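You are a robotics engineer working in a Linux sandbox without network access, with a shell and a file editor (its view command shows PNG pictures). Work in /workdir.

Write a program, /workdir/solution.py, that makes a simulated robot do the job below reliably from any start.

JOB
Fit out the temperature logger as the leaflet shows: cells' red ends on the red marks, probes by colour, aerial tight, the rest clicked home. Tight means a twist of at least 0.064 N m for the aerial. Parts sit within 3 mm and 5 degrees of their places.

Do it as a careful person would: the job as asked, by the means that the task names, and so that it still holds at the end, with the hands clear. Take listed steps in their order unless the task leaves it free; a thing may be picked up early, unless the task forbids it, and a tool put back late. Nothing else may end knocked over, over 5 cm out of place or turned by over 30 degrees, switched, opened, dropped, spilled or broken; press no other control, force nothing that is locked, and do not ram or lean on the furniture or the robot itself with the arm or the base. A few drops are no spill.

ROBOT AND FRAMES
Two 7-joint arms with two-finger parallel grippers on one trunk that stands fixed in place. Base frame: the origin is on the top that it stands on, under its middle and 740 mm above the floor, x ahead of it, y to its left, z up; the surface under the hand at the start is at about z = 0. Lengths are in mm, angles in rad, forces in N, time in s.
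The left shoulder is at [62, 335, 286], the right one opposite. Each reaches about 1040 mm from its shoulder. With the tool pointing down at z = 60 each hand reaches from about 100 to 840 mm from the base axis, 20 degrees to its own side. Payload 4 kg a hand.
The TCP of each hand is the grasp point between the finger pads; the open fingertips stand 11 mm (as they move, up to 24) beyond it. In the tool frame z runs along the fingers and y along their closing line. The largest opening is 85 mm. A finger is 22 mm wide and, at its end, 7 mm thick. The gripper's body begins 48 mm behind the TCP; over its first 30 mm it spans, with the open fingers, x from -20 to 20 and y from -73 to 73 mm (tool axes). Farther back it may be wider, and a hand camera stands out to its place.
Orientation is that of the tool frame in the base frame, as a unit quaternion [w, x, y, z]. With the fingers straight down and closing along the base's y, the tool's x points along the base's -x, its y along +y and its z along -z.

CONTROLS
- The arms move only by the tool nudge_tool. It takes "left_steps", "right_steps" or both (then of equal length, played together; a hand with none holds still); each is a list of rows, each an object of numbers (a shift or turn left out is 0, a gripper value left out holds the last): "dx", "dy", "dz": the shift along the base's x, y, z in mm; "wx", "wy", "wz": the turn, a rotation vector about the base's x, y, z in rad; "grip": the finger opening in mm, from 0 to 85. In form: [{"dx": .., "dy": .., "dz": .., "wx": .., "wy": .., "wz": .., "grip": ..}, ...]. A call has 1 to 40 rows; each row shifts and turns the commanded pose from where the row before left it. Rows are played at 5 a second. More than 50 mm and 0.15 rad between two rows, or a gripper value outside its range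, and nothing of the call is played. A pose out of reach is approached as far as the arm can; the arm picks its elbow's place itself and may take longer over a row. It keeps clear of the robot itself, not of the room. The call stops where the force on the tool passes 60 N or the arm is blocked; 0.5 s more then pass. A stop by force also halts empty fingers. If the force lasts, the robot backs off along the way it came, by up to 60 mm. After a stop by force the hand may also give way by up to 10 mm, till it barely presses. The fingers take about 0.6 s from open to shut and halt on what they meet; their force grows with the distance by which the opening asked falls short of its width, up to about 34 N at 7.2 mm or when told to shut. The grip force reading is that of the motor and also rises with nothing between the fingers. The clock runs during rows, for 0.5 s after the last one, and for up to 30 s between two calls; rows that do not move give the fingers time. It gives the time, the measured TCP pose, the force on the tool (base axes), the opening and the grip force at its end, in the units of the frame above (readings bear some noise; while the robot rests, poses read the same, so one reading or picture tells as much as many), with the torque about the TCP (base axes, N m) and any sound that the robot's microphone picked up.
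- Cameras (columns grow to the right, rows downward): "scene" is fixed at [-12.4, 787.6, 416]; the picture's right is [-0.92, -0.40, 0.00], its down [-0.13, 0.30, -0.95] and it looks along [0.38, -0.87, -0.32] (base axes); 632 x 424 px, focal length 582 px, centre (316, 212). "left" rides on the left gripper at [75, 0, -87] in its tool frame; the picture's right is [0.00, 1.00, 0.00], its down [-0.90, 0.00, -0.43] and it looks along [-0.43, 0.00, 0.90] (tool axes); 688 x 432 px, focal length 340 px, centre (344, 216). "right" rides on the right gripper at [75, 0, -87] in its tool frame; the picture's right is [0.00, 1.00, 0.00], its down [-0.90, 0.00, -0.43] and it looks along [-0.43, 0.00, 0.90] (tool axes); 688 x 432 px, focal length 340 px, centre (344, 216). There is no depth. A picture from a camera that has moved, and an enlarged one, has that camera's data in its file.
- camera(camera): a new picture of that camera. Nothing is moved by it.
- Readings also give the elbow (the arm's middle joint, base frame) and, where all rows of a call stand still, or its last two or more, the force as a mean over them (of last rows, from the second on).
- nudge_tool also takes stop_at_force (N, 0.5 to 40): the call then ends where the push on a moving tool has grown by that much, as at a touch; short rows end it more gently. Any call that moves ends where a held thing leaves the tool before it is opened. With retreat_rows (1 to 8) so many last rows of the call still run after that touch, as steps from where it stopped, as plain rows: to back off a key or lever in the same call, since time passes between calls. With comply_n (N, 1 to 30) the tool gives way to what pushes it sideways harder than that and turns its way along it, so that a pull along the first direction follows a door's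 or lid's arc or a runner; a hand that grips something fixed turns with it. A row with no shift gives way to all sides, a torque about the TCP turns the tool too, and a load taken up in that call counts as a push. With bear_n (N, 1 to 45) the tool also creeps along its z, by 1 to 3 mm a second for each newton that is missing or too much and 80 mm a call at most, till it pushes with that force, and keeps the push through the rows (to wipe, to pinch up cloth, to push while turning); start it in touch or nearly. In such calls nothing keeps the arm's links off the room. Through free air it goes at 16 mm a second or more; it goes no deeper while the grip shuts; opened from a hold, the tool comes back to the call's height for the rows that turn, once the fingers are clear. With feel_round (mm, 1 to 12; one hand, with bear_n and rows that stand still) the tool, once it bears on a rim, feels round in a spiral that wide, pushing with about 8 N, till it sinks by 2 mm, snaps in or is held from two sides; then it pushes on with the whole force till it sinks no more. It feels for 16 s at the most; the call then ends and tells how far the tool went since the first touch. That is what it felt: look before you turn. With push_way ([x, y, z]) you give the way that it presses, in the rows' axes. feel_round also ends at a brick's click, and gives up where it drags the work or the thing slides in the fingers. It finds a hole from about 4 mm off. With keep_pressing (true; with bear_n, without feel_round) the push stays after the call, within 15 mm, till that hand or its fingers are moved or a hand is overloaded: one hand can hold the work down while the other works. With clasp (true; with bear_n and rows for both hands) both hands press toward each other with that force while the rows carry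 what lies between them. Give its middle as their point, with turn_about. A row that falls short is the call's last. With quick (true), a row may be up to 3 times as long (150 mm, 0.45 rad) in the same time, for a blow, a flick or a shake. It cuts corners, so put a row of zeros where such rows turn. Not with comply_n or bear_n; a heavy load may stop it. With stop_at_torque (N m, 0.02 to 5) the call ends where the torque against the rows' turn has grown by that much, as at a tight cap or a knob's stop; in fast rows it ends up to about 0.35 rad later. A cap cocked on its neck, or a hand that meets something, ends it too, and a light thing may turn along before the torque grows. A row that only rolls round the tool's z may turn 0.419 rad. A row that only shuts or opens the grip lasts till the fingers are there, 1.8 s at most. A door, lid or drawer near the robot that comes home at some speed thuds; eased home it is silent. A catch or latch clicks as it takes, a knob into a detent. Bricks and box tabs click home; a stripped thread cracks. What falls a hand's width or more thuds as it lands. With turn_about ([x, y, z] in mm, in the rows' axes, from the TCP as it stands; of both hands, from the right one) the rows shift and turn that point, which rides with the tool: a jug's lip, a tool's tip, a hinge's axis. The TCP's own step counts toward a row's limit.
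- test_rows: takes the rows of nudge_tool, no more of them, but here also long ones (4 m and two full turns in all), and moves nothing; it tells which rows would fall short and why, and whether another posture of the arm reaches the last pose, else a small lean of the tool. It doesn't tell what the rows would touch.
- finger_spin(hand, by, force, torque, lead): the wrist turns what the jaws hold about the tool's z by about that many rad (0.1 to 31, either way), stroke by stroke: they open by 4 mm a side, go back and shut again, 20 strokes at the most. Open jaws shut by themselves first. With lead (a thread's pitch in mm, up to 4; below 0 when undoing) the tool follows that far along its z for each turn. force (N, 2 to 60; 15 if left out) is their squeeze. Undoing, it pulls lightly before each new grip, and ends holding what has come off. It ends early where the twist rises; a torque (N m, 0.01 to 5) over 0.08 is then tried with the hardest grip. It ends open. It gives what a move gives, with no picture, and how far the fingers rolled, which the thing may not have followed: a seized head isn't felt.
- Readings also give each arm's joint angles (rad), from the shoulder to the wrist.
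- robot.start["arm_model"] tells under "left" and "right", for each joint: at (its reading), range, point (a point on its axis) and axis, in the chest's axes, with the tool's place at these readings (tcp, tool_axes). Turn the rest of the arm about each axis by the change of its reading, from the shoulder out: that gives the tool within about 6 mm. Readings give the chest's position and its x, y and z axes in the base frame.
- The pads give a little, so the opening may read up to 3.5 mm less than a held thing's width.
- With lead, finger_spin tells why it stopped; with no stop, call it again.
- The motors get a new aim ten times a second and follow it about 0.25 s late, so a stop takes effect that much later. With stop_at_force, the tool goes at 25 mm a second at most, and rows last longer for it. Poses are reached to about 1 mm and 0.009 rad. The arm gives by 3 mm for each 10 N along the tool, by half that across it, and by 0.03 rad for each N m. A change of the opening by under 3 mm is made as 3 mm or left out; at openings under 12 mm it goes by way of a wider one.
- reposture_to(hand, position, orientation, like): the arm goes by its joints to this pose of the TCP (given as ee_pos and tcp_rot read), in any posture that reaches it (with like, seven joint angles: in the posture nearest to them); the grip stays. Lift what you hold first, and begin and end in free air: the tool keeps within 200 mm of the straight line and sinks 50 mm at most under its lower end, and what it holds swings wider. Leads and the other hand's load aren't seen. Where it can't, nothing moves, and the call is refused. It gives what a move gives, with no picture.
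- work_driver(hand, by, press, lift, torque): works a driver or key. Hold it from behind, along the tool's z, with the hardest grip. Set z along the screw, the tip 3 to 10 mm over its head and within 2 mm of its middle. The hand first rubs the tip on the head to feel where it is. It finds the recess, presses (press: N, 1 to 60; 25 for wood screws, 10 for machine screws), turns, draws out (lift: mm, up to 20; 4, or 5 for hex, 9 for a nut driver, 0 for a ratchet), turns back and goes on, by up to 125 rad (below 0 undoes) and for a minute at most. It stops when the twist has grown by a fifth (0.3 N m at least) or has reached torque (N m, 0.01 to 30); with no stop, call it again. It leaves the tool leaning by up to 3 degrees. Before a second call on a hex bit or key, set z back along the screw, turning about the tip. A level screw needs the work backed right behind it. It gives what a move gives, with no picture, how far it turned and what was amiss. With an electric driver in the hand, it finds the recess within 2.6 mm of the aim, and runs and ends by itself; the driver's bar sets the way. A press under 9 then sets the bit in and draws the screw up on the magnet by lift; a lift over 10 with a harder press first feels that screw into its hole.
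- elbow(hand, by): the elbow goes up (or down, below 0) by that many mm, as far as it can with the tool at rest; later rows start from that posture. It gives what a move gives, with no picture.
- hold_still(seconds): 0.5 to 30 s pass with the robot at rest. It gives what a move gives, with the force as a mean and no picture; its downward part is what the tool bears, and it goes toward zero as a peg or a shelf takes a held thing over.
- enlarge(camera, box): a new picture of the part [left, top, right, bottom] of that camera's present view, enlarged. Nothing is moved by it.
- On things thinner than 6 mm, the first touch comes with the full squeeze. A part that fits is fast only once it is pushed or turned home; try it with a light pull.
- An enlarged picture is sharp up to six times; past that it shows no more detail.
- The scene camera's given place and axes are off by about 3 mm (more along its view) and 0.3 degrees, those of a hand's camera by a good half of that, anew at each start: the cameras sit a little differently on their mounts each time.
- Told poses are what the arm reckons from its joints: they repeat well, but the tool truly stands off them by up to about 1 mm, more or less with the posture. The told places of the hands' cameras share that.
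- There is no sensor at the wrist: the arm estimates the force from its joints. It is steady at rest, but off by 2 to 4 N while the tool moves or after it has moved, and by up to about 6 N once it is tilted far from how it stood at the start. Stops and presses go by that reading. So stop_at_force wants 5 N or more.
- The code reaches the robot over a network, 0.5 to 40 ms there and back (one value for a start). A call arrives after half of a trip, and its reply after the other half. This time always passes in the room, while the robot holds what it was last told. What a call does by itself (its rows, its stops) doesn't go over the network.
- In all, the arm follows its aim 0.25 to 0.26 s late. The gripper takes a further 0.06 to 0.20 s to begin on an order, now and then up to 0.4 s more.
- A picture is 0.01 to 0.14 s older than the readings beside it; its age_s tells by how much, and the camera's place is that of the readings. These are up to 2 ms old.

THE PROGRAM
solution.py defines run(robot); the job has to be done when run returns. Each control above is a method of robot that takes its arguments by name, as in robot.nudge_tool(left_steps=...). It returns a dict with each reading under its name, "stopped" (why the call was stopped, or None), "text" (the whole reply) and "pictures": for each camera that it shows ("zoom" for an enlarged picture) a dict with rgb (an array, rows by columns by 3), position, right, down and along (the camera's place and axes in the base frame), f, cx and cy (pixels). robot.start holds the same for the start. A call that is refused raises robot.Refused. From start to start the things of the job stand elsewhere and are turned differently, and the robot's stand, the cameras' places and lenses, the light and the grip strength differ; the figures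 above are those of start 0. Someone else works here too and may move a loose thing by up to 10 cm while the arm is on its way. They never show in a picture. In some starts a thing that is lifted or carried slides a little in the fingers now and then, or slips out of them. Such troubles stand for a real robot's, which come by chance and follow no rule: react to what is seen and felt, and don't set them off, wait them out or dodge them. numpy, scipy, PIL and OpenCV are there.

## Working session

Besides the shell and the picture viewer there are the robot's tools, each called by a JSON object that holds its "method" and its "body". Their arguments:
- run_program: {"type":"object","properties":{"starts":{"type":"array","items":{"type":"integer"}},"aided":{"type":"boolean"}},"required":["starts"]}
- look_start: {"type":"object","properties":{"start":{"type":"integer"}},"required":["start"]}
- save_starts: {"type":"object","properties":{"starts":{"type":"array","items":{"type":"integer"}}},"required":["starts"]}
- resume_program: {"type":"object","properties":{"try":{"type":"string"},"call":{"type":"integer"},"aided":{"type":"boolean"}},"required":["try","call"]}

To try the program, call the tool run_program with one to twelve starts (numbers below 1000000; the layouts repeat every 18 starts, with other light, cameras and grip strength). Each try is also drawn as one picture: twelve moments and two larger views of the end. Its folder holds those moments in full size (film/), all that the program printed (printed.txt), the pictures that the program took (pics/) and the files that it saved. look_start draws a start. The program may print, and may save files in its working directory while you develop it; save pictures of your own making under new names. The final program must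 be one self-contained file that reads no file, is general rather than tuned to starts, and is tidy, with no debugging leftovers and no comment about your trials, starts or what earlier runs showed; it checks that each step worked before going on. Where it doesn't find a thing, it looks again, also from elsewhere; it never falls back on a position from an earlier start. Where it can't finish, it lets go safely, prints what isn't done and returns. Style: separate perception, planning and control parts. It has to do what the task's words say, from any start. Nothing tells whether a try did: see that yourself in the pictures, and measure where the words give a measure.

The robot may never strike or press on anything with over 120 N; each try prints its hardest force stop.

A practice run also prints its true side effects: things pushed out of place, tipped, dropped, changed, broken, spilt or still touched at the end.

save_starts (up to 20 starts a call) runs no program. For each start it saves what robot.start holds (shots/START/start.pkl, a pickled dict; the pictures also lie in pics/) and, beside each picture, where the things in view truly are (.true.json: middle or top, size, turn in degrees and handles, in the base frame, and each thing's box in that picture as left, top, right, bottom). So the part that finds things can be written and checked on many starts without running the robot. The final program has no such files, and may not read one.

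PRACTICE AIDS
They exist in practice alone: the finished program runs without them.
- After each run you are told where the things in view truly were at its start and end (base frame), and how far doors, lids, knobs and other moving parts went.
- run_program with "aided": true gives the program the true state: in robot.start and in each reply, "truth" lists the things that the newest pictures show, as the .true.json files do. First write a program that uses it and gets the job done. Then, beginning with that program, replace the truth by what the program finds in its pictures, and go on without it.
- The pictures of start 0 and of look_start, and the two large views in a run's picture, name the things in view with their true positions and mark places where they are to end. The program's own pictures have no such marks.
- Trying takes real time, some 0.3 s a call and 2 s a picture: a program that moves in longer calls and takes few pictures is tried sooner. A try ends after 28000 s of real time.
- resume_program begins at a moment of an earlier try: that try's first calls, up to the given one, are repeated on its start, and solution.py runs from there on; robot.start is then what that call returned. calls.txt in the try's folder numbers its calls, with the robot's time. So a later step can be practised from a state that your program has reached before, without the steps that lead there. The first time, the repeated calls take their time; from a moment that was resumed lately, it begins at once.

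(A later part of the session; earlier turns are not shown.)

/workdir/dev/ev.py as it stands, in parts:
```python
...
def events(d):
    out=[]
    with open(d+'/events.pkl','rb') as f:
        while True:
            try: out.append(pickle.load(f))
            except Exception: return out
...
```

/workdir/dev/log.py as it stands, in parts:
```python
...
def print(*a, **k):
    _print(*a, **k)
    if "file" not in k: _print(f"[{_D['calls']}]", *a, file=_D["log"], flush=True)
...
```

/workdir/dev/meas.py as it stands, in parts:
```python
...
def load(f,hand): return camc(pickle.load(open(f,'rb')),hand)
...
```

```bash
cd /workdir && grep -n -A3 "^37[5-9]\|^38[0-9]\|^39[0-2]" runs/029_start114/trace.txt | cut -c1-330 | head -60; cat dev/log.py
```

```text
375:375 598.0 enlarge right    {'box': [167, 132, 518, 353]}
376:376 599.9 nudge_tool right 3 [-0.2  0.1 -7.9]   -> [430.9, 21.4, 111.5] F [-0.4, 0.0, 0.0] T [0.19, 0.04, 0.22] gap 11.2 J [0.469, 0.735, -0.482, 1.545, 0.387, 0.958, -1.81]  
377:377 601.0 nudge_tool right 3 [ 0.2 -0.5 -5.5]   -> [430.7, 20.5, 105.6] F [-0.2, 0.2, 0.2] T [0.31, 0.14, 0.34] gap 11.2 J [0.476, 0.74, -0.471, 1.557, 0.398, 0.939, -1.819]  
378:378 602.2 nudge_tool right 3 [0.4 0.4 0.4]   -> [431.4, 21.2, 106.5] F [-1.6, 1.2, -1.5] T [-0.02, -0.09, 0.02] gap 11.2 J [0.471, 0.744, -0.476, 1.548, 0.391, 0.948, -1.81]  
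379:379 603.3 nudge_tool right 3 [-0.3 -0.3 -0.5]   -> [431.1, 20.1, 105.8] F [-1.7, 1.6, -1.2] T [-0.12, -0.14, 0.0] gap 11.2 J [0.469, 0.742, -0.476, 1.553, 0.391, 0.942, -1.81]  
380:380 604.4 nudge_tool right 3 [0.  0.8 0.2]   -> [431.5, 21.2, 106.4] F [-1.4, 0.7, -1.3] T [0.08, -0.16, 0.05] gap 11.2 J [0.471, 0.744, -0.476, 1.548, 0.389, 0.946, -1.81]  
381:381 605.5 nudge_tool right 3 [-0.4 -0.3 -0.4]   -> [431.4, 21.2, 105.4] F [-0.6, 1.6, -0.7] T [-0.04, -0.03, 0.14] gap 11.2 J [0.471, 0.745, -0.475, 1.55, 0.391, 0.944, -1.81]  
382:382 607.0 nudge_tool right 5 [-0.3 -0.3 -9.9]  {'stop_at_force': 5} -> [431.7, 19.9, 99.9] F [-0.1, 2.0, 0.1] T [-0.05, -0.02, 0.19] gap 11.2 J [0.473, 0.75, -0.468, 1.559, 0.393, 0.929, -1.812]  stopped in row 5 (right hand): the force on the tool changed by as much as was asked; the 
383:383 608.1 nudge_tool right 3 [-0.6  1.  -4.4]  {'stop_at_force': 5} -> [431.7, 19.9, 99.9] F [-0.3, 1.8, 0.0] T [-0.05, -0.01, 0.22] gap 11.2 J [0.475, 0.749, -0.466, 1.559, 0.391, 0.929, -1.81]  stopped in row 3 (right hand): the force on the tool changed by as much as was asked; the 
384:384 609.5 nudge_tool right 3 [0 0 0] [28.0]  -> [431.7, 19.9, 99.8] F [-0.8, 2.1, -0.5] T [-0.03, 0.01, 0.23] gap 28.0 J [0.475, 0.75, -0.468, 1.559, 0.391, 0.929, -1.81]  
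385:385 611.8 nudge_tool right 9 [  0.    0.  -19.1]  {'stop_at_force': 5} -> [431.8, 19.7, 80.5] F [-0.2, 1.3, 0.5] T [0.0, 0.12, 0.1] gap 28.0 J [0.483, 0.777, -0.449, 1.574, 0.403, 0.885, -1.819]  
386:386 672.5 finger_spin right    {'by': 31, 'force': 20, 'torque': 0.12, 'lead': 1.0} -> [431.4, 20.7, 80.4] F [0.2, -1.0, -1.8] T [0.23, 0.1, -0.04] gap 25.2 J [1.206, 0.824, 0.764, 1.613, -0.656, 0.972, -3.063]  
387:387 673.6 nudge_tool right 3 [ 0.   0.  -2.7]  {'stop_at_force': 5} -> [432.0, 20.0, 78.0] F [-1.2, 0.2, -0.7] T [0.23, -0.09, 0.01] gap 25.2 J [1.237, 0.85, 0.827, 1.616, -0.714, 0.995, -3.018]  
388:388 734.1 finger_spin right    {'by': 31, 'force': 20, 'torque': 0.12, 'lead': 1.0} -> [425.2, 26.9, 83.6] F [0.3, 0.9, -1.0] T [0.12, 0.25, 0.24] gap 0.0 J [1.126, 0.764, 0.555, 1.6, -0.438, 0.902, 1.559]  the grip shut on nothing
389:389 734.1 test_rows right 8 [-42.9 -89.4 131.8]  
390:390 736.1 nudge_tool right 6 [ 0.   0.  79.7]   -> [424.9, 26.9, 163.3] F [-0.2, 0.8, -1.7] T [0.04, 0.02, -0.11] gap 0.0 J [1.157, 0.654, 0.609, 1.515, -0.367, 1.089, 1.506]  
391:391 738.3 nudge_tool right 8 [-42.6 -89.4  52.1] [85.0]  -> [382.5, -62.7, 214.5] F [-0.2, 0.6, -0.6] T [0.21, 0.13, -0.12] gap 84.8 J [1.147, 0.389, 0.632, 1.756, -0.258, 1.077, 1.667]  
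392:392 738.3 enlarge right    {'box': [294, 0, 662, 231]}
393-393 738.3 test_rows right 7 [ 14.  143.5   0.9]  
394-394 740.3 nudge_tool right 7 [ 14.  143.5   0.9] [85.0]  -> [396.5, 80.9, 215.8] F [0.0, -0.3, -1.5] T [0.17, 0.03, 0.08] gap 84.8 J [1.201, 0.634, 0.565, 1.342, -0.339, 1.262, 1.471]  
395-395 740.3 enlarge right    {'box': [196, 169, 492, 355]}

# ---- development logging (not in the final build)
import pickle, time as _time
np.set_printoptions(precision=1, suppress=True, linewidth=200)
_D = dict(n=0, t=0, truth={}, calls=0, log=open("log.txt", "w"), saves=0)
def _f(v):
    if isinstance(v, Thing): return v.name
    if isinstance(v, Move):
        l = lambda T: round(math.degrees(angle_between(-Z, T[:3, 2])))
        return f"{v.side} w{v.width} cost {v.cost:.2f} ({v.pick.cost:.2f},{v.put.cost:.2f}) lean {l(v.pick.tool)},{l(v.put.tool)} gaps {v.pick.gap},{v.put.gap} to {v.goal[:3,3]}"
    if isinstance(v, np.ndarray) and v.shape == (4, 4): return f"{v[:3,3]}r{np.degrees(rotvec(v))}"
    if isinstance(v, (float, np.floating)): return f"{v:.2f}"
    if isinstance(v, list) and v and isinstance(v[0], View): return f"<{len(v)}v>"
    return str(v)[:260]
def _save(tag, thing, pose, views):
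    _D["saves"] += 1
    ims = []
    for v in views[:3]:
        im = (255 * (v.rgb / 255.) ** 0.7).astype(np.uint8)
        if pose is not None:
            o = Outline(thing.kind, pose, v, [])
            for uv in v.project(o.points): cv2.circle(im, tuple((uv * 16).round().astype(int)), 14, (0, 255, 0), -1, cv2.LINE_AA, 4)
        ims.append(im)
    cv2.imwrite(f"o{_D['saves']:03d}_{tag}_{thing.name.replace(' ', '_')}.jpg", np.hstack(ims)[..., ::-1])
    return _D["saves"]
_NAMES = {"first cell": "lithium cell", "second cell": "lithium cell", "cover": "battery cover", "display": "display module", "case": "logger case", "leaflet": "logger leaflet"}
def _err(thing, pose):
    c = _D["truth"].get(_NAMES.get(thing.name, thing.name))
    if not c or pose is None: return ""
    m = carry(pose, thing.kind.centre) if thing.kind.level is None else pose[:3, 3]
    t = min(c, key=lambda t: np.linalg.norm(m - t["centre"]))
    return f"ERR{m - t['centre']}" if thing.kind.level is None else f"ERR{(m - t['centre'])[:2]}"
def note(tag, *v):
    extra = ""
    if tag in ("find", "track", "calibrate"):
        extra = _err(v[0], v[1]); extra += f" #{_save(tag, v[0], v[1], v[-1])}"
        v = (v[0], None if v[1] is None else carry(v[1], v[0].kind.centre), None if v[1] is None else f"tilt{math.degrees(angle_between(Z, v[1][:3,2])):.0f}", *v[2:])
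    if tag == "in hand":
        held, tool, firm, slid, took, views = v; k = held.kind; was = inverse(tool) @ held.pose
        def d(sg):
            a = inverse(tool) @ sg.pose
            return f"{carry(a, k.centre) - carry(was, k.centre)} ry{np.degrees(rotvec(a @ inverse(was)))[1]:.1f} {sg.support:.2f} {_err(held, sg.pose)}"
        best = slid if took else firm
        extra = f"#{_save('hand', held, best.pose, views)}"
        v = (held, "firm", d(firm), "slid", d(slid), "SLID" if took else "")
    line = f"[{_D['calls']} {_D['t']:.0f}s] {tag} " + " ".join(map(_f, v)) + " " + extra
    print(line, file=_D["log"], flush=True)
    if tag in ("short", "no way"): print(line[:200])
def heard(name, arguments, reply):
    _D["calls"] += 1; _D["t"] = reply.get("time_s", _D["t"])
    if "pictures" in reply and name in ("camera", "enlarge"):
        seen = {}
        for t in reply.get("truth", []): seen.setdefault(t["name"], []).append(t)
        _D["truth"].update(seen)
    if name == "test_rows":
        if "short" in reply["text"]: note("test_rows", reply["text"])
    elif reply.get("heard") or (reply.get("stopped") and "stop_at_force" not in arguments) or "feel_round" in arguments:
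        note("reply", name, reply.get("heard"), reply.get("stopped"), {k: v for k, v in reply.items() if not k.startswith(("left_", "right_", "left j", "right j", "chest", "truth", "pictures", "text", "time_s", "stopped", "heard", "stops so"))})
_print = print
def print(*a, **k):
    _print(*a, **k)
    if "file" not in k: _print(f"[{_D['calls']}]", *a, file=_D["log"], flush=True)
_trace = open("trace.txt", "w"); _events = open("events.pkl", "wb")
_heard = heard
def heard(name, arguments, reply):
    _heard(name, arguments, reply)
    side = next((s for s in ("left", "right") if f"{s}_steps" in arguments), arguments.get("hand") or arguments.get("camera"))
    rows = arguments.get(f"{side}_steps", [])
    tot = np.array([[r.get(k, 0) for k in ("dx", "dy", "dz")] for r in rows]).sum(0) if rows else ""
    grip = [r["grip"] for r in rows if "grip" in r]
    opts = {k: v for k, v in arguments.items() if not k.endswith("_steps") and k not in ("hand", "camera", "like", "orientation")}
    g = lambda k: reply.get(f"{side}_{k}")
    _print(_D["calls"], f"{_D['t']:.1f}", name, side, len(rows) or "", tot, grip or "", opts or "", *(() if name in ("test_rows", "camera", "enlarge") else ("->", g("ee_pos"), "F", g("contact_force"), "T", g("wrist_torque"), "gap", g("finger_gap"), "J", g("joint angles"), reply.get("heard") or "", str(reply.get("stopped") or "")[:90])), file=_trace, flush=True)
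_view_init = View.__init__
def _vi(self, *a):
    _view_init(self, *a); self.call = _D["calls"]; self.gap = a[3]
View.__init__ = _vi
def _dump(what, scene, thing, views, **k):
    things = [scene.case, scene.leaflet, *scene.boards, *scene.parts]
    pickle.dump(dict(what=what, n=_D["saves"] + 1, name=thing.name, k=k, truth=dict(_D["truth"]),
        held=(thing.pose if what == 'regauge' else None), things={t.name: (t.pose, t.fast, t.fitted) for t in things},
        views=[dict(call=v.call, told=v.told, focal=v.focal, centre=v.centre, tool=v.tool, held=[(t.name, t.pose) for t in v.hand[1:]], gap=v.gap, cast=v.camera.cast, error=v.camera.error) for v in views]), _events); _events.flush()
def _wrap(name):
    old = getattr(Scene, name)
    def new(self, thing, views, *a, **k):
        _dump(name, self, thing, views, a=a, kw=k); return old(self, thing, views, *a, **k)
    setattr(Scene, name, new)
for _n in ("find", "track", "regauge"):
    if hasattr(Scene, _n): _wrap(_n)
```

```bash
cd /workdir && cat dev/aer.py; ls dev; grep -h "finger_spin" runs/02[1-9]*/log.txt | cut -c1-200 | sort | awk '{ $1=""; $2=""; print}' | sed 's/{.*//' | sort | uniq -c; ls runs/029_start114; cat runs/029_start114/printed.txt | tail -5
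```

```text
import glob,re,sys
for d in sorted(glob.glob('runs/0[12]*_start*')):
    try: L=open(d+'/log.txt').read().splitlines(); T={int(l.split()[0]):l for l in open(d+'/trace.txt')}
    except Exception: continue
    if int(d[5:8])<int(sys.argv[1]): continue
    on=False; out=[]
    for l in L:
        m=re.match(r'\[(\d+)[^\]]*\] (.*)',l)
        if not m: continue
        n,t=int(m.group(1)),m.group(2)
        if t.startswith('move'): on=t.startswith('move aerial')
        if not on: continue
        g=lambda n:(re.search(r'gap (\S+)',T[n]) or [0,'?'])[1]
        if t.startswith('move'): out.append('|'+re.search(r'cost (\S+)',t)[1])
        if t.startswith('pick at'): out.append('at'+re.search(r'\[.*?\]',t)[0])
        if t.startswith('gripped'): out.append('g'+t.split()[1]+' '+g(n+1))
        if t.startswith('in hand'): out.append('hand '+g(n-2)+' '+re.search(r'ERR\[.*?\]',t)[0])
        if t.startswith('touch'): out.append('touch '+g(n)+re.search(r'\[.*?\]',t)[0])
        if t.startswith('felt'): out.append('felt '+g(n)+re.search(r'\[.*?\]',t)[0])
        if t.startswith('spin'): out.append('spin'+'/'.join(t.split()[-3:-1]))
    print(d[5:],' '.join(out))
acc.pkl
aer.py
am.py
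arm0.py
ba0.py
ba1.py
bad.sh
cache
cal0.pkl
cols.pkl
common.py
data.py
drop.py
e1.py
e2.py
e3.py
e4.py
e5.py
e6.py
e7.py
ev.py
f1.py
f2.py
f3.py
f4.py
f5.py
f6.py
f7.py
f8.py
fitmodel.py
g1.py
g2.py
grid.py
h1.py
h2.py
h3.py
lg.sh
lib0.py
list.py
list2.py
log.py
m1.py
m2.py
m3.py
m4.py
m5.py
m6.py
meas.py
mont.py
p1.py
p2.py
p3.py
p4.py
par.sh
stock.py
sub.py
sum.sh
t1.py
t10.py
t11.py
t12.py
t13.py
t2.py
t3.py
t4.py
t5.py
t6.py
t7.py
t8.py
t9.py
tk.py
w1.py
      1   reply finger_spin None the grip shut on nothing 
      1   reply finger_spin None the jaws are shut, and hold nothing 
     28   reply finger_spin None the twist at the wrist rose to the torque asked for 
calls.txt
events.pkl
film
film.png
log.txt
o001_find_case.jpg
o002_find_leaflet.jpg
o003_calibrate_case.jpg
o004_calibrate_case.jpg
o005_find_first_cell.jpg
o006_find_second_cell.jpg
o007_find_cover.jpg
o008_find_memory_stick.jpg
o009_find_purple_probe.jpg
o010_find_green_probe.jpg
o011_find_yellow_probe.jpg
o012_find_red_probe.jpg
o013_find_probe_board.jpg
o014_find_battery_board.jpg
o015_track_memory_stick.jpg
o016_track_purple_probe.jpg
o017_track_yellow_probe.jpg
o018_track_red_probe.jpg
o019_track_probe_board.jpg
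o020_find_display.jpg
o021_find_aerial.jpg
o022_track_first_cell.jpg
o023_track_second_cell.jpg
o024_track_battery_board.jpg
o025_find_first_cell.jpg
o026_track_second_cell.jpg
o027_track_first_cell.jpg
o028_hand_first_cell.jpg
o029_track_case.jpg
o030_track_case.jpg
o031_track_first_cell.jpg
o032_find_second_cell.jpg
o033_track_second_cell.jpg
o034_hand_second_cell.jpg
o035_track_case.jpg
o036_track_case.jpg
o037_track_second_cell.jpg
o038_find_cover.jpg
o039_track_cover.jpg
o040_hand_cover.jpg
o041_track_case.jpg
o042_track_case.jpg
o043_track_cover.jpg
o044_find_display.jpg
o045_track_green_probe.jpg
o046_track_red_probe.jpg
o047_track_display.jpg
o048_hand_display.jpg
o049_track_case.jpg
o050_track_case.jpg
o051_track_display.jpg
o052_find_memory_stick.jpg
o053_track_memory_stick.jpg
o054_find_memory_stick.jpg
o055_track_memory_stick.jpg
o056_hand_memory_stick.jpg
o057_track_case.jpg
o058_track_case.jpg
o059_track_memory_stick.jpg
o060_find_aerial.jpg
o061_track_purple_probe.jpg
o062_track_yellow_probe.jpg
o063_track_aerial.jpg
o064_hand_aerial.jpg
o065_track_case.jpg
o066_track_case.jpg
o067_track_case.jpg
o068_find_aerial.jpg
o069_track_green_probe.jpg
o070_track_aerial.jpg
o071_hand_aerial.jpg
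o072_track_case.jpg
o073_track_case.jpg
o074_find_case.jpg
o075_track_case.jpg
o076_find_case.jpg
o077_find_case.jpg
o078_track_case.jpg
o079_track_case.jpg
o080_find_case.jpg
o081_find_aerial.jpg
o082_track_case.jpg
o083_track_aerial.jpg
o084_find_purple_probe.jpg
o085_track_green_probe.jpg
o086_track_yellow_probe.jpg
o087_track_red_probe.jpg
o088_track_probe_board.jpg
o089_track_purple_probe.jpg
o090_hand_purple_probe.jpg
o091_track_case.jpg
o092_track_case.jpg
o093_track_purple_probe.jpg
o094_find_green_probe.jpg
o095_track_yellow_probe.jpg
o096_track_red_probe.jpg
o097_track_probe_board.jpg
o098_track_green_probe.jpg
o099_hand_green_probe.jpg
o100_track_case.jpg
o101_track_case.jpg
o102_track_green_probe.jpg
o103_find_yellow_probe.jpg
o104_track_yellow_probe.jpg
o105_hand_yellow_probe.jpg
o106_track_case.jpg
o107_track_case.jpg
o108_track_yellow_probe.jpg
o109_find_red_probe.jpg
o110_track_red_probe.jpg
o111_hand_red_probe.jpg
o112_track_case.jpg
o113_track_case.jpg
o114_track_red_probe.jpg
o115_track_case.jpg
o116_track_cover.jpg
o117_track_display.jpg
o118_track_memory_stick.jpg
o119_track_aerial.jpg
o120_track_purple_probe.jpg
o121_track_green_probe.jpg
o122_track_yellow_probe.jpg
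o123_track_red_probe.jpg
pics
printed.txt
solution.py
trace.txt
Setback: the case is not to be seen.
All parts are fitted.
```

```bash
cd /workdir && ls runs | tr '\n' ' '; echo; sed -n 386,388p runs/029_start114/calls.txt | cut -c1-600; python - <<'E'
import pickle
f=open('runs/029_start114/events.pkl','rb')
while True:
    try: e=pickle.load(f)
    except EOFError: break
    if e['n'] in (65,67,68,80,82):
        print(e['n'],e['name'],e['truth'].get('logger case'),e['truth'].get('aerial'))
E
```

```text
002_start0 003_start0 005_start0 006_start0 007_start0 008_start0 009_start0 010_start19 010_start20 010_start21 010_start22 011_start18 011_start19 011_start20 011_start21 011_start22 011_start23 011_start24 011_start25 011_start26 012_start27 012_start28 012_start29 012_start30 012_start31 012_start32 012_start33 012_start34 012_start35 013_start0 013_start16 014_start36 014_start37 014_start38 014_start39 014_start40 014_start41 014_start42 014_start43 014_start44 015_start45 015_start46 015_start47 015_start48 015_start49 015_start50 015_start51 015_start52 015_start53 016_start54 016_start55 016_start59 016_start70 017_start70 018_start70 019_start73 019_start74 019_start75 019_start76 019_start78 019_start79 019_start80 019_start81 019_start85 020_start75 021_start82 021_start83 021_start84 021_start86 021_start87 021_start89 022_start87 023_start90 023_start91 023_start92 023_start93 023_start94 023_start95 024_start100 024_start101 024_start96 024_start97 024_start98 024_start99 025_start100 025_start102 025_start103 025_start104 025_start105 025_start106 026_start107 026_start108 026_start109 026_start110 026_start111 026_start112 027_start100 028_start112 029_start113 029_start114 029_start115 029_start116 029_start117 029_start118 
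386 672.5 s finger_spin
387 673.6 s nudge_tool
388 734.1 s finger_spin
65 case [{'name': 'logger case', 'centre': [366.0, 88.0, 29.0], 'size': [214.0, 154.0, 57.0], 'yaw': -72.0, 'tilt': 0, 'foot_top_z': [0.0, 57.0]}] [{'name': 'aerial', 'centre': [431.0, 21.0, 104.0], 'size': [18.0, 18.0, 85.0], 'yaw': -108.0, 'tilt': 0, 'foot_top_z': [61.0, 147.0]}]
67 case [{'name': 'logger case', 'centre': [374.0, 79.0, 29.0], 'size': [214.0, 154.0, 57.0], 'yaw': -72.0, 'tilt': 0, 'foot_top_z': [0.0, 57.0]}] [{'name': 'aerial', 'centre': [439.0, 12.0, 82.0], 'size': [18.0, 18.0, 85.0], 'yaw': -103.0, 'tilt': 0, 'foot_top_z': [39.0, 124.0]}]
68 aerial [{'name': 'logger case', 'centre': [374.0, 79.0, 29.0], 'size': [214.0, 154.0, 57.0], 'yaw': -72.0, 'tilt': 0, 'foot_top_z': [0.0, 57.0]}] [{'name': 'aerial', 'centre': [439.0, 12.0, 82.0], 'size': [18.0, 18.0, 85.0], 'yaw': -103.0, 'tilt': 0, 'foot_top_z': [39.0, 124.0]}]
80 case [{'name': 'logger case', 'centre': [388.0, 90.0, 29.0], 'size': [214.0, 154.0, 57.0], 'yaw': -83.0, 'tilt': 0, 'foot_top_z': [0.0, 57.0]}] [{'name': 'aerial', 'centre': [440.0, 12.0, 82.0], 'size': [18.0, 18.0, 85.0], 'yaw': -95.0, 'tilt': 0, 'foot_top_z': [39.0, 124.0]}]
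82 case [{'name': 'logger case', 'centre': [388.0, 90.0, 29.0], 'size': [214.0, 154.0, 57.0], 'yaw': -83.0, 'tilt': 0, 'foot_top_z': [0.0, 57.0]}] [{'name': 'aerial', 'centre': [440.0, 12.0, 82.0], 'size': [18.0, 18.0, 85.0], 'yaw': -115.0, 'tilt': 0, 'foot_top_z': [39.0, 124.0]}]
```

```bash
cd /workdir && for d in runs/029*; do echo $d; grep -B1 finger_spin $d/trace.txt | sed -E "s/\{[^}]*\}//; s/F \[[^]]*\] T \[[^]]*\]//" | cut -c1-220; grep "spin " $d/log.txt | grep -v reply; done; python - <<'E'
import pickle
s=pickle.load(open('/workdir/shots/0/start.pkl','rb'))
for side in ('left','right'):
    print([ (j['range']) for j in s['arm_model'][side]['joints']] if 'joints' in s['arm_model'][side] else s['arm_model'][side])
E
```

```text
runs/029_start113
388 644.1 nudge_tool right 9 [  0.    0.  -19.8]   -> [250.2, 142.5, 82.5]  gap 28.0 J [0.829, 0.815, -0.616, 1.576, 0.559, 0.932, -1.524]  
389 703.9 finger_spin right     -> [251.0, 142.5, 80.9]  gap 23.5 J [1.538, 0.777, 0.585, 1.602, -0.501, 0.92, -2.936]  
390 704.8 nudge_tool right 2 [ 0.   0.  -1.3]   -> [250.8, 142.5, 79.7]  gap 23.5 J [1.548, 0.784, 0.604, 1.606, -0.52, 0.923, -2.92]  
391 770.4 finger_spin right     -> [250.7, 142.6, 84.5]  gap 24.4 J [1.143, 0.721, -0.065, 1.578, 0.052, 0.852, -0.838]  the twist at the wrist rose to the torque asked for
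[389 704s] spin None 14.84 1.31 23.50 
[391 770s] spin the twist at the wrist rose to the torque asked for 7.75 4.91 24.40 
runs/029_start114
385 611.8 nudge_tool right 9 [  0.    0.  -19.1]   -> [431.8, 19.7, 80.5]  gap 28.0 J [0.483, 0.777, -0.449, 1.574, 0.403, 0.885, -1.819]  
386 672.5 finger_spin right     -> [431.4, 20.7, 80.4]  gap 25.2 J [1.206, 0.824, 0.764, 1.613, -0.656, 0.972, -3.063]  
387 673.6 nudge_tool right 3 [ 0.   0.  -2.7]   -> [432.0, 20.0, 78.0]  gap 25.2 J [1.237, 0.85, 0.827, 1.616, -0.714, 0.995, -3.018]  
388 734.1 finger_spin right     -> [425.2, 26.9, 83.6]  gap 0.0 J [1.126, 0.764, 0.555, 1.6, -0.438, 0.902, 1.559]  the grip shut on nothing
--
529 965.1 nudge_tool left 35 [  0.    0.  -83.7]   -> [439.0, 12.6, 79.1]  gap 28.8 J [0.869, 0.703, 0.276, 1.658, -0.246, 0.813, -2.189]  
530 977.0 finger_spin left     -> [440.0, 12.6, 79.8]  gap 24.0 J [0.791, 0.696, 0.154, 1.651, -0.134, 0.805, -1.796]  the twist at the wrist rose to the torque asked for
[386 672s] spin None 14.66 2.66 25.20 
[388 734s] spin the grip shut on nothing 7.33 5.86 0.00 
[530 977s] spin the twist at the wrist rose to the torque asked for 0.21 1.86 24.00 
runs/029_start115
392 642.5 nudge_tool right 9 [  0.    0.  -18.7]   -> [344.8, 58.2, 80.0]  gap 27.9 J [0.625, 0.74, -0.494, 1.681, 0.44, 0.836, -1.857]  
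393 702.6 finger_spin right     -> [344.2, 58.7, 82.9]  gap 23.6 J [1.386, 0.756, 0.726, 1.721, -0.627, 0.904, -3.047]  
394 703.9 nudge_tool right 4 [ 0.   0.  -5.8]   -> [344.1, 58.3, 76.9]  gap 23.6 J [1.433, 0.796, 0.813, 1.728, -0.712, 0.932, -2.978]  
395 741.9 finger_spin right     -> [344.3, 59.5, 76.0]  gap 26.4 J [1.264, 0.716, 0.517, 1.724, -0.468, 0.813, -2.138]  the twist at the wrist rose to the torque asked for
[393 703s] spin None 14.66 5.82 23.60 
[395 742s] spin the twist at the wrist rose to the torque asked for 5.62 -1.08 26.40 
runs/029_start116
370 587.5 nudge_tool right 9 [  0.    0.  -19.8]   -> [275.4, 25.7, 80.2]  gap 28.0 J [0.951, 0.564, -0.098, 1.946, 0.086, 0.614, 2.419]  
371 651.7 finger_spin right     -> [276.1, 25.9, 81.4]  gap 27.3 J [1.503, 0.635, 0.698, 1.965, -0.607, 0.737, -2.337]  
372 652.8 nudge_tool right 3 [ 0.  0. -4.]   -> [276.5, 25.6, 77.0]  gap 27.3 J [1.497, 0.642, 0.691, 1.969, -0.616, 0.726, -2.33]  
373 666.2 finger_spin right     -> [276.4, 25.7, 77.3]  gap 26.9 J [1.442, 0.62, 0.614, 1.97, -0.565, 0.7, -2.143]  the twist at the wrist rose to the torque asked for
[371 652s] spin None 17.98 4.03 27.30 
[373 666s] spin the twist at the wrist rose to the torque asked for 0.56 -0.07 26.90 
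runs/029_start117
533 924.6 nudge_tool right 18 [  0.    0.  -42.2]   -> [207.0, -9.9, 81.4]  gap 27.5 J [0.674, 0.545, -0.604, 2.147, 0.546, 0.565, -0.148]  
534 987.6 finger_spin right     -> [206.0, -10.4, 82.5]  gap 23.5 J [1.665, 0.529, 0.728, 2.183, -0.648, 0.618, -2.967]  
535 988.7 nudge_tool right 3 [ 0.   0.  -4.2]   -> [205.3, -10.1, 79.0]  gap 23.5 J [1.696, 0.553, 0.777, 2.187, -0.703, 0.632, -2.913]  
536 1013.0 finger_spin right     -> [206.0, -10.1, 80.7]  gap 23.2 J [1.33, 0.461, 0.262, 2.176, -0.265, 0.497, -1.531]  the twist at the wrist rose to the torque asked for
[534 988s] spin None 16.58 4.18 23.50 
[536 1013s] spin the twist at the wrist rose to the torque asked for 2.09 2.38 23.20 
runs/029_start118
408 662.4 nudge_tool right 9 [  0.    0.  -18.6]   -> [357.6, 14.9, 83.4]  gap 27.6 J [0.435, 0.74, -0.67, 1.77, 0.604, 0.848, -1.471]  
409 722.8 finger_spin right     -> [358.1, 14.8, 81.3]  gap 23.6 J [1.421, 0.791, 0.908, 1.798, -0.752, 0.955, -3.061]  
410 723.7 nudge_tool right 2 [ 0.   0.  -0.7]   -> [358.2, 14.8, 81.3]  gap 23.6 J [1.431, 0.799, 0.927, 1.798, -0.766, 0.965, -3.049]  
411 757.8 finger_spin right     -> [358.4, 14.8, 81.9]  gap 22.8 J [0.979, 0.634, 0.192, 1.782, -0.173, 0.75, -0.977]  the twist at the wrist rose to the torque asked for
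[409 723s] spin None 15.36 0.70 23.60 
[411 758s] spin the twist at the wrist rose to the torque asked for 3.37 1.30 22.80 
{'at': [0.31294, 0.47141, -0.42865, 1.44461, 0.20124, 1.2692, 2.38063], 'range': [[-3.05433, 3.05433], [-2.19911, 2.19911], [-3.05433, 3.05433], [0.03491, 2.53073], [-3.05433, 3.05433], [-2.04204, 2.04204], [-3.05433, 3.05433]], 'point': [[60.0, 330.0, -128.3], [61.7, 335.1, 0.0], [154.5, 311.8, 187.5], [241.4, 277.6, 376.1], [381.6, 135.7, 315.3], [454.9, 66.0, 283.8], [454.9, 66.2, 116.3]], 'axis': [[0.0, 0.0, -1.0], [0.3079, 0.9514, 0.0], [0.4321, -0.1398, 0.8909], [0.6324, 0.7513, -0.1888], [0.6923, -0.6574, -0.2976], [0.6891, 0.7247, 0.0021], [0.0011, 0.0018, -1.0]], 'slides': [False, False, False, False, False, False, False], 'tcp': [455.1, 66.4, -25.7], 'tool_axes': [[-1.0, -0.0007, -0.0011], [-0.0007, 1.0, 0.0018], [0.0011, 0.0018, -1.0]]}
{'at': [-1.02695, 0.70843, -1.65579, 1.78041, 0.70948, 1.46573, 2.39634], 'range': [[-3.05433, 3.05433], [-2.19911, 2.19911], [-3.05433, 3.05433], [0.03491, 2.53073], [-3.05433, 3.05433], [-2.04204, 2.04204], [-3.05433, 3.05433]], 'point': [[60.0, -330.0, -128.3], [55.4, -332.8, 0.0], [120.8, -453.2, 159.8], [188.6, -566.5, 323.7], [338.1, -422.1, 306.1], [415.4, -350.6, 295.1], [415.4, -350.3, 127.7]], 'axis': [[0.0, 0.0, 1.0], [0.8557, 0.5174, 0.0], [-0.3366, 0.5567, -0.7594], [-0.4641, 0.6036, 0.6482], [-0.7313, -0.6741, 0.1041], [-0.6777, 0.7353, 0.0004], [-0.0003, -0.0009, 1.0]], 'slides': [False, False, False, False, False, False, False], 'tcp': [415.4, -350.2, -14.4], 'tool_axes': [[-1.0, 0.0005, -0.0003], [0.0005, 1.0, 0.0009], [0.0003, 0.0009, -1.0]]}
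```

```bash
cd /workdir && cat src/d_planning.py
```

```text
# =====================================================================================
# Planning
# =====================================================================================

def cost_first(option):
    """The key that ranks options which begin with their cost."""
    return option[0]


class Kinematics:
    """A shoulder-elbow-wrist model of one arm, good enough to judge reach and joint limits."""

    SWIVELS = (0.0, -0.3, 0.3, -0.6, 0.6)

    def __init__(self, model, chest):
        points = np.array(model["point"]) + chest
        axes = np.array(model["axis"])
        tool = np.array(model["tool_axes"]).T
        shoulder, elbow, wrist = points[1], points[3], points[5]
        self.shoulder = np.array([points[0][0], points[0][1], shoulder[2]])
        self.upper = np.linalg.norm(elbow - shoulder)
        self.fore = np.linalg.norm(wrist - elbow)
        self.hand = np.linalg.norm(np.array(model["tcp"]) + chest - wrist)
        self.limits = np.array(model["range"])
        self.signs = np.ones(7)
        for joint, link in ((0, Z), (2, elbow - shoulder), (4, wrist - elbow), (6, tool[:, 2])):
            self.signs[joint] = np.sign(axes[joint] @ link)
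        self.flange = self._chain(np.array(model["at"]) * self.signs).T @ tool

    @staticmethod
    def _chain(angles):
        rotation = np.eye(3)
        for joint, angle in enumerate(angles):
            rotation = rotation @ rot((Y if joint % 2 else Z) * angle)
        return rotation

    def _reach(self, pose):
        return pose[:3, 3] - self.hand * pose[:3, 2] - self.shoulder

    def _solve(self, pose, swivel):
        """Joint angles with the elbow swung from its highest place; the wrist bends either way."""
        reach = self._reach(pose)
        span = np.linalg.norm(reach)
        cosine = (span ** 2 - self.upper ** 2 - self.fore ** 2) / (2 * self.upper * self.fore)
        bend = math.acos(float(np.clip(cosine, -1, 1)))
        lift = math.atan2(self.fore * math.sin(bend), self.upper + self.fore * math.cos(bend))
        pitch = angle_between(Z, reach) - lift
        upper = rot(unit(reach) * swivel) @ self._chain([math.atan2(reach[1], reach[0]), pitch])
        side = 1 if upper[0, 2] * reach[0] + upper[1, 2] * reach[1] >= 0 else -1
        first = zyz_angles(upper, side)
        wrist = (upper @ rot(Y * bend)).T @ pose[:3, :3] @ self.flange.T
        return [np.array([*first, bend, *zyz_angles(wrist, way)]) * self.signs for way in (1, -1)]

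    def posture(self, pose):
        """The best joint angles for a tool pose, and their ease: room to the limits, 0 if none."""
        best, best_ease = None, -np.inf
        for swivel in self.SWIVELS:
            for angles in self._solve(pose, swivel):
                room = np.minimum(angles - self.limits[:, 0], self.limits[:, 1] - angles)
                room[3] = 4 * min(room[3], angles[3] - 0.5)
                room[4] -= 0.9
                ease = min(room[1:].min(), 0.6)
                ease = ease * (1 - abs(swivel)) if ease > 0 else ease
                ease -= 0.01 * abs(angles[4])
                if ease > best_ease:
                    best, best_ease = angles, ease
            if best_ease > 0.4:
                break
        return best, best_ease

    def drift(self, angles, pose):
        """How far the first joint points away from the wrist. Left to grow, it turns the arm inside out."""
        x, y, _ = self._reach(pose)
        return abs(angles[0] * self.signs[0] - math.atan2(y, x))

    def twist(self, angles):
        """How far the wrist is wound up."""
        signed = np.asarray(angles) * self.signs
        return signed[4] + signed[6]

    def twist_after(self, angles, path):
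        twist = self.twist(angles)
        for pose in path:
            twist += wrap(self.twist(self._solve(pose, 0.0)[0]) - twist)
        return twist


def zyz_angles(rotation, way):
    middle = way * math.acos(float(np.clip(rotation[2, 2], -1, 1)))
    first = math.atan2(way * rotation[1, 2], way * rotation[0, 2]) if abs(middle) > 1e-3 else 0.0
    return first, middle, yaw_of(rot(-Y * middle) @ rot(-Z * first) @ rotation)


class Relief:
    """The height of everything on the table, by the square millimetre, grown by a few margins."""

    CORNER, SIZE, MARGINS = np.array([-120, -720]), np.array([960, 1480]), (1, 3, 6, 12)

    def __init__(self, things):
        tenths = np.zeros(self.SIZE, np.int16)
        for thing in things:
            for solid in thing.kind.solids:
                window, top = self._top_view(solid, thing.pose.tobytes())
                tenths[window] = np.maximum(tenths[window], top)
        self.grown = {margin: cv2.dilate(tenths, disc(margin)) for margin in self.MARGINS}

    @classmethod
    @functools.lru_cache(maxsize=100)
    def _top_view(cls, solid, pose_bytes):
        pose = np.frombuffer(pose_bytes).reshape(4, 4)
        cells = cls._cells(carry(pose, solid.corners))
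        window = tuple(slice(low, high + 1) for low, high in zip(cells.min(0), cells.max(0)))
        x, y = np.mgrid[window] + cls.CORNER[:, None, None]
        origins = carry(inverse(pose), np.stack([x, y, np.full_like(x, 1000)], -1))
        drop = np.array([solid.cast(line, -pose[2:3, :3]) for line in origins])
        return window, (10 * np.maximum(1000 - drop, 0)).round().astype(np.int16)

    @classmethod
    def _cells(cls, points):
        return np.clip((points[..., :2] - cls.CORNER + 0.5).astype(np.int32), 0, cls.SIZE - 1)

    def room(self, points, margin):
        """How far a cloud could sink before one of its points comes within the margin of something."""
        cells = self._cells(points)
        return (points[..., 2] - self.grown[margin][cells[..., 0], cells[..., 1]] / 10).min(-1)

    def hides(self, target, eye):
        return self.room(np.linspace(target, eye, 80)[3:], 3) < 0

    def tips_cost(self, tips):
        """Zero for fingers with room all round, infinite for those that would touch something."""
        room = self.room(tips, 1)
        return (np.where(room < 0.8, math.inf, 0.3 * ramp(room, 3, 0.8))
                + 0.9 * (self.room(tips, 3) < 0.8) + 0.15 * (self.room(tips, 6) < 0.8))

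    def hand_cost(self, tool, gaps):
        body = carry(tool, HAND_BODY.cloud)
        wide_room = self.room(body, 12)
        if self.room(body, 6) < 5 or wide_room < -250:
            return math.inf
        tips = carry(tool, np.concatenate([fingers(round(gap)).cloud for gap in gaps]))
        return float(self.tips_cost(tips)) + 0.4 * (wide_room < 10)

    def free_spots(self, count):
        """Places on the bare table, well within reach, with the most room round them."""
        room = cv2.distanceTransform((self.grown[1] == 0).astype(np.uint8), cv2.DIST_L2, 3)
        places = np.mgrid[200:461:20, -460:461:20].reshape(2, -1).T
        room = room[tuple(self._cells(places).T)]
        worth = np.minimum(room, 110) - 0.1 * np.linalg.norm(places - (340, 0), axis=1)
        spots = []
        for place, space in zip(places[np.argsort(-worth)], room[np.argsort(-worth)]):
            if len(spots) < count and all(np.linalg.norm(place - spot) > 110 for spot, _ in spots):
                spots.append((place, space))
        return spots


class Planner:
    """Finds tool poses and ways for one arm."""

    FAR_SIDE = 410

    def __init__(self, side, model, chest):
        self.side, self.sign = side, 1 if side == "left" else -1
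        self.kinematics = Kinematics(model, chest)
        self.eases = {}
        self.shunned = []

    def station(self, x, y):
        """A pose high over the arm's own half, with the camera facing the middle."""
        return frame(tool_rotation(-self.sign * math.pi / 2), (x, self.sign * y, 380))

    def reach_cost(self, tool):
        """Zero for a tool pose within easy reach, infinite for one that is out of it."""
        key = (tool[:3] * (20, 20, 20, 0.1)).round().astype(int).tobytes()
        if key not in self.eases:
            self.eases[key] = self.kinematics.posture(tool)[1]
        across = -(self.sign * carry(tool, HAND_BODY.corners)[:, 1]).min()
        if self.eases[key] < 0.08 or across > self.FAR_SIDE:
            return math.inf
        failures = sum(distance(tool, pose) < 90 and turn_between(tool, pose) < 0.5 for pose in self.shunned)
        return 6 * max(0, 0.35 - self.eases[key]) + 0.003 * max(0, -self.sign * tool[1, 3]) + 2 * failures

    def windings(self, angles, start, end):
        """The whole extra turns that bring the wrist to the end pose within its limits."""
        goal = self.kinematics.twist(self.kinematics.posture(end)[0])
        twist = self.kinematics.twist_after(angles, tool_line(start, end, 0, 60, 0.4))
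        return round((twist - goal) / math.tau)

    @staticmethod
    def in_the_open(pose, share=1.0):
        """The pose drawn toward the middle of the table and set upright, both by a share of the way."""
        heading, lean = heading_and_lean(pose)
        return frame(tool_rotation(heading, (1 - share) * lean),
                     pose[:3, 3] + share * ((380, 0, 0) - pose[:3, 3]) * (1, 0.4, 0))

    def way(self, relief, angles, start, end, cloud, clearance=15):
        """Tool poses from over the start to over the end that keep the cloud clear, or None."""
        turns, best, best_cost = self.windings(angles, start, end), None, math.inf
        for margin, pull in ((12, 0), (12, 0.4), (12, 1), (6, 0.4), (6, 1)):
            first, last = self.in_the_open(start, pull), self.in_the_open(end, pull)
            path = [start, *tool_line(first, last, turns, 30, 0.13)]
            if pull:
                path[1:] = *tool_line(start, first, 0, 30), *path[1:], *tool_line(last, end, 0, 30)
            floor = max(pose[2, 3] + clearance - relief.room(carry(pose, cloud), margin) for pose in path)
            if floor > 450:
                continue
            path = [shifted(pose, Z * max(0, floor - pose[2, 3])) for pose in path]
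            ease = min(self.kinematics.posture(pose)[1] for pose in path[::-2])
            cost = floor + 50 * pull + 30 * (12 - margin) + 600 * max(0, 0.15 - ease)
            if ease > 0 and cost < best_cost:
                best, best_cost = path, cost
            if ease > 0.15 and floor < 250:
                break
        return best

    def can_tour(self, relief, angles, poses, cloud):
        """Whether there is a way from each of the poses to the next."""
        for start, end in itertools.pairwise(poses):
            if self.way(relief, angles, start, end, cloud) is None:
                return False
            angles = self.kinematics.posture(end)[0]
        return True

    def lookouts(self, relief, start, target, height, tried=()):
        """Sets of three tool poses whose camera sees the target from different sides, with their costs."""
        for heading in np.arange(12) * math.tau / 12:
            rotation = tool_rotation(heading)
            for rise, farther in ((0, 0), (50, 0), (110, 0), (180, 0), (0, 0.4), (110, 0.4)):
                eyes = [target + (height + rise) * (rot(Z * heading) @ (-back - farther, aside, 1))
                        for back, aside in ((0.12, -0.38), (0.65, 0), (0.12, 0.38))]
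                poses = [frame(rotation, eye - rotation @ CAMERA_PLACE) for eye in eyes]
                cost = 3 * sum(relief.hand_cost(shifted(pose, -10 * Z), (85,)) for pose in poses)
                cost += sum(map(self.reach_cost, poses)) if math.isfinite(cost) else 0
                if math.isfinite(cost):
                    cost += rise / 80 + 8 * farther + 0.2 * turn_between(start, poses[0])
                    cost += sum(2 * relief.hides(target, eye) for eye in eyes)
                    cost += sum(3 * max(0, 1.6 - turn_between(old, poses[0])) for old in tried)
                    yield cost, min(poses, poses[::-1], key=lambda way: distance(start, way[0]))
                    break


def grasps_across(kind, axis, width):
    """Tool poses in a part's frame that close on it along one axis, with the cost and bearing of each."""
    first = X if axis[2] else Z
    span = np.arange(-round(kind.radius), round(kind.radius) + 1)
    plane = (span[:, None, None] * first + span[:, None] * np.cross(axis, first)).reshape(-1, 3)
    wide, wider = ([kind.holds(kind.centre + plane + side * axis * half, 0.12) for side in (-1, 1)]
                   for half in (width / 2, width / 2 + 1))
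    faces = plane[np.all(wide, axis=0) & ~np.any(wider, axis=0)]
    middle, tip = kind.centre + faces.mean(0), tip_reach(width)
    faces, body = faces - faces.mean(0), kind.cloud - middle
    thickness = 2 * np.abs(body @ axis)
    deepest = np.select([thickness > width + 2, thickness > 12], [-5, 36], 46 + tip)
    for bearing in range(32):
        along = rot(axis * bearing * math.tau / 32) @ first
        across = np.cross(axis, along)
        u, v = faces @ across, faces @ along
        for aside in (a for a in (0, -4, 4, -8, 8, -14, 14, -24, 24, -40, 40) if abs(a) < u.max() + 3):
            limit = (body @ along + deepest)[np.abs(body @ across - aside) < 22].min()
            depths = np.arange(min(limit, v.max() + 8), v.min() + 3, -1.4)[:, None]
            shares = ramp(depths - v, 1, 6.5) * ramp(np.abs(u - aside), 11, 8) + 1e-9
            weights = shares / shares.sum(1, keepdims=True)
            centres = weights @ faces
            spreads = np.sqrt(np.abs(weights @ (faces ** 2).sum(1) - (centres ** 2).sum(1)))
            firmness = shares.max(1) * spreads
            costs = (3 / (1 + firmness) + 0.03 * np.linalg.norm(centres, axis=1)
                     + 0.06 * np.abs(centres @ across - aside))
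            for depth, cost in zip(depths[firmness > 0.45, 0], costs[firmness > 0.45]):
                for side in (-1, 1) if cost < 2.3 else ():
                    yield (frame(np.transpose([side * across, side * axis, along]),
                                 middle + aside * across + (depth - tip) * along), cost, side * (bearing + 1))


SPARE_COST = 3.0


@functools.cache
def grasps(kind):
    """All grasps of a kind of part as arrays: tool poses, costs, families and widths."""
    grips, spare_grips = kind.handling.grips, kind.handling.spare_grips
    rows = [(tool, cost + (0.25 * number if number < len(grips) else SPARE_COST), 100 * number + bearing, width)
            for number, (axis, width) in enumerate(grips + spare_grips)
            for tool, cost, bearing in grasps_across(kind, axis, width)]
    return [np.array(column) for column in zip(*rows)]


def squared(error, grasp, kind):
    """Where a part lies in jaws that closed on it a little off: they centre it and set it square."""
    centre = carry(error @ grasp, kind.centre) * (1, 0, 1)
    rotation = rot(Y * rotvec(error)[1]) @ grasp[:3, :3]
    return frame(rotation, centre - rotation @ kind.centre)


def way_out(tool):
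    """The most upward direction in which open fingers can leave a part."""
    return unit(Z - tool[2, 1] * tool[:3, 1])


@dataclass
class Hold:
    """A tool pose on a part, with the opening that the fingers have before and after."""
    tool: np.ndarray
    gap: float
    cost: float


PLAYS = ((12, 0.0), (7, 0.3))


def hold_at(relief, tool, width):
    """The hold with an opening that leaves the fingers room to come and go."""
    backs = (0, 10, 25) if abs(tool[2, 1]) > 0.06 else (0,)
    stops = [shifted(tool, way_out(tool) * back) for back in backs]
    cost, gap = min((extra + max(relief.hand_cost(stop, (width, width + play)) for stop in stops),
                     width + play) for play, extra in PLAYS)
    return Hold(tool, gap, cost)


class Holds:
    """The room that each grasp has on a part in one pose: first roughly for all, then on demand."""

    def __init__(self, relief, kind, pose, most_lean=1.15, most_roll=0.55, lean_cost=0.4, most_cost=math.inf):
        tools, costs, _, self.widths = grasps(kind)
        self.relief, self.kind, self.pose = relief, kind, pose
        self.tools = (pose @ kind.twins)[:, None].astype(np.float32) @ tools.astype(np.float32)
        lean, roll = np.arccos(np.clip(-self.tools[..., 2, 2], -1, 1)), np.abs(self.tools[..., 2, 1])
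        self.tilts = np.where((lean < most_lean) & (roll < math.sin(most_roll)) & (costs < most_cost),
                              lean_cost * lean * (lean + 0.5) + roll ** 2, math.inf)
        self.bounds, self.known = self.tilts.copy(), {}
        for width in set(self.widths):
            corners = fingers(round(width + PLAYS[-1][0])).corners
            corners = thinned(corners[corners[:, 2] > -30], 8).astype(np.float32)
            for tools, bounds in zip(self.tools, self.bounds):
                some = np.isfinite(bounds) & (self.widths == width)
                bounds[some] += relief.tips_cost(
                    corners @ tools[some, :3, :3].transpose(0, 2, 1) + tools[some, None, :3, 3])

    @property
    def least(self):
        """No move to or from this pose can cost less."""
        return (grasps(self.kind)[1] + self.bounds).min()

    def options(self, number):
        """The holds that have room for one of the grasps."""
        if number not in self.known:
            self.known[number] = []
            for twin in np.flatnonzero(np.isfinite(self.bounds[:, number])):
                tool = self.pose @ self.kind.twins[twin] @ grasps(self.kind)[0][number]
                hold = hold_at(self.relief, tool, self.widths[number])
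                hold.cost += self.tilts[twin, number]
                if math.isfinite(hold.cost):
                    self.known[number].append(hold)
        return self.known[number]


@dataclass
class Move:
    """One arm takes a part with one grasp, to its seat or to a place on the table."""
    side: str
    width: float
    pick: Hold
    put: Hold
    goal: np.ndarray
    cost: float


def best_move(planners, source, goal, limit=math.inf):
    """The cheapest move between two poses of a part that costs less than the limit, or None."""
    _, costs, families, widths = grasps(source.kind)
    bounds = costs + source.bounds.min(0) + goal.bounds.min(0)
    best, tries = None, collections.Counter()
    for number in np.argsort(bounds):
        if bounds[number] >= limit - 0.05 or tries.total() > 120:
            break
        if tries[families[number]] >= 5:
            continue
        tries[families[number]] += 1
        for planner in planners if source.options(number) and goal.options(number) else ():
            picks, puts = (sorted(((hold.cost + planner.reach_cost(hold.tool), hold)
                                   for hold in holds.options(number)), key=cost_first)[:8]
                           for holds in (source, goal))
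            for (pick_cost, pick), (put_cost, put) in itertools.product(picks, puts):
                cost = costs[number] + pick_cost + put_cost + 0.02 * np.abs(pick.tool - put.tool)[:3, :3].sum()
                if cost < limit:
                    best, limit = Move(planner.side, widths[number], pick, put, goal.pose, cost), cost
    return best


def parking_poses(relief, kind):
    """For each way of lying, the poses in which a part can be laid down on the bare table."""
    for down in kind.handling.parks:
        rest = frame(rot_between(down, -Z))
        centre, lowest = carry(rest, kind.centre), carry(rest, kind.corners)[:, 2].min()
        yaws = [0] if kind.is_round and down[2] else np.arange(8) * math.tau / 8
        yield [flat(*spot, -lowest, yaw) @ shifted(rest, -centre * (1, 1, 0))
               for spot, room in relief.free_spots(5) if room > kind.radius + 12 for yaw in yaws]


def next_move(planners, relief, part, seat):
    """The move that takes a part to its seat, or first to where it can be held much better."""
    kind = part.kind
    source = Holds(relief, kind, part.pose)
    seated = Holds(relief, kind, seat, kind.handling.lean, 0.1, 1.2, SPARE_COST)
    direct = best_move(planners, source, seated)
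    if direct and direct.cost < seated.least + 1.6:
        return direct
    best, best_cost, last_moves = direct, direct.cost - 1.2 if direct else math.inf, []
    for poses in parking_poses(relief, kind):
        for pose in poses:
            parked = Holds(relief, kind, pose, most_roll=0.1)
            onward = best_move(planners, parked, seated, best_cost - 0.3)
            if onward:
                last_moves.append((onward.cost, pose))
                move = best_move(planners, source, parked)
                if move and onward.cost + 0.3 * move.cost < best_cost:
                    best, best_cost = move, onward.cost + 0.3 * move.cost
        if best:
            return best
    stages = [Holds(relief, kind, pose, most_roll=0.1) for _, pose in sorted(last_moves, key=cost_first)[:5]]
    return parking_move(planners, source, stages)


def parking_move(planners, source, stages):
    """The move that lays a part on the bare table, best where a second one takes it to one of the stages."""
    best, best_cost = None, math.inf
    for poses in parking_poses(source.relief, source.kind):
        for pose in poses:
            parked = Holds(source.relief, source.kind, pose, most_roll=0.1)
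            move = best_move(planners, source, parked, best_cost)
            if move:
                seconds = [best_move(planners, parked, stage, best_cost - move.cost) for stage in stages]
                cost = move.cost + min((second.cost for second in seconds if second), default=20)
                if cost < best_cost:
                    best, best_cost = move, cost
        if best:
            return best
    return None


def best_put(planner, relief, kind, grasp, width, goals, like):
    """The best hold in which a part, as it now lies in the fingers, comes to one of the goals."""
    holds = []
    for goal, twin in itertools.product(goals, kind.twins):
        tool = goal @ twin @ inverse(grasp)
        if angle_between(-Z, tool[:3, 2]) < 1.2 and abs(tool[2, 1]) < 0.2:
            hold = hold_at(relief, tool, width)
            if math.isfinite(hold.cost):
                hold.cost += planner.reach_cost(tool) + 0.1 * turn_between(tool, like)
                holds.append(hold)
    return min((hold for hold in holds if math.isfinite(hold.cost)), key=lambda hold: hold.cost, default=None)


def best_press(planners, relief, kind, pose):
    """The arm and the hold in which the fingertips stand on top of a part, or None."""
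    (point, gap), options = kind.handling.top, []
    for heading in yaw_of(pose) + np.arange(12) * math.tau / 12:
        tool = frame(tool_rotation(heading), carry(pose, point) + Z * tip_reach(gap))
        cost = relief.hand_cost(shifted(tool, -Z * 2), (gap,))
        options += [(planner.side, Hold(tool, gap, cost + planner.reach_cost(tool))) for planner in planners]
    best = min(options, key=lambda option: option[1].cost)
    return best if math.isfinite(best[1].cost) else None


def poses_behind(cloud, way):
    """Tool poses whose shut fingers stand just behind a part, upright or leaning, with their costs."""
    rear = cloud[cloud @ way < (cloud @ way).min() + 1.5].mean(0)
    across, bottom = np.cross(Z, way), cloud[:, 2].min()
    leans = [np.zeros(3)] + [rot(Z * k * math.tau / 8) @ way * lean for lean in (0.4, 0.8) for k in range(8)]
    for lean, quarter in itertools.product(leans, range(4)):
        rotation = tool_rotation(math.atan2(way[1], way[0]) + quarter * math.pi / 2, lean)
        points = fingers(0).cloud @ rotation.T
        heights = points[:, 2] - points[:, 2].min()
        front = (points[heights < np.ptp(cloud[:, 2]) + 3] @ way).max()
        middle = points[heights < 7].mean(0) @ across
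        for aside, rise in itertools.product((0, -4, 4, -7, 7), (2.5, 6)):
            place = rear + way * (-4 - front) + across * (aside - middle)
            place[2] = bottom + rise - points[:, 2].min()
            yield frame(rotation, place), 2 * np.linalg.norm(lean) + 0.05 * (abs(aside) + rise)


def best_shove(planners, relief, kind, pose):
    """The arm, tool pose and shift that shove a part to where it can be gripped, or None."""
    core = carry(pose, kind.centre + 0.6 * (kind.cloud - kind.centre)) + Z * 2
    lying = abs(pose[2, 2]) < 0.7
    along = unit(pose[:3, 2 if lying else 0] * (1, 1, 0))
    count = 2 if kind.is_round and lying else 8
    for length, k in itertools.product(range(40, 161, 30), range(count)):
        way = rot(Z * k * math.tau / count) @ along
        steps = np.arange(0, length + 1, 10)[:, None] * way
        if (relief.room(core + steps[1:, None], 1).min() < 0
                or Holds(relief, kind, shifted(pose, steps[-1])).least > SPARE_COST):
            continue
        options = []
        for tool, cost in poses_behind(carry(pose, kind.cloud), way):
            if math.isfinite(relief.hand_cost(tool, (0,))):
                cost += max(relief.hand_cost(shifted(tool, step), (0,)) for step in steps)
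                options += [(cost + planner.reach_cost(tool) + planner.reach_cost(shifted(tool, steps[-1])),
                             planner.side, tool) for planner in planners if math.isfinite(cost)]
        cost, side, tool = min(options, key=cost_first, default=(math.inf, None, None))
        if math.isfinite(cost):
            return side, tool, steps[-1]
    return None
```

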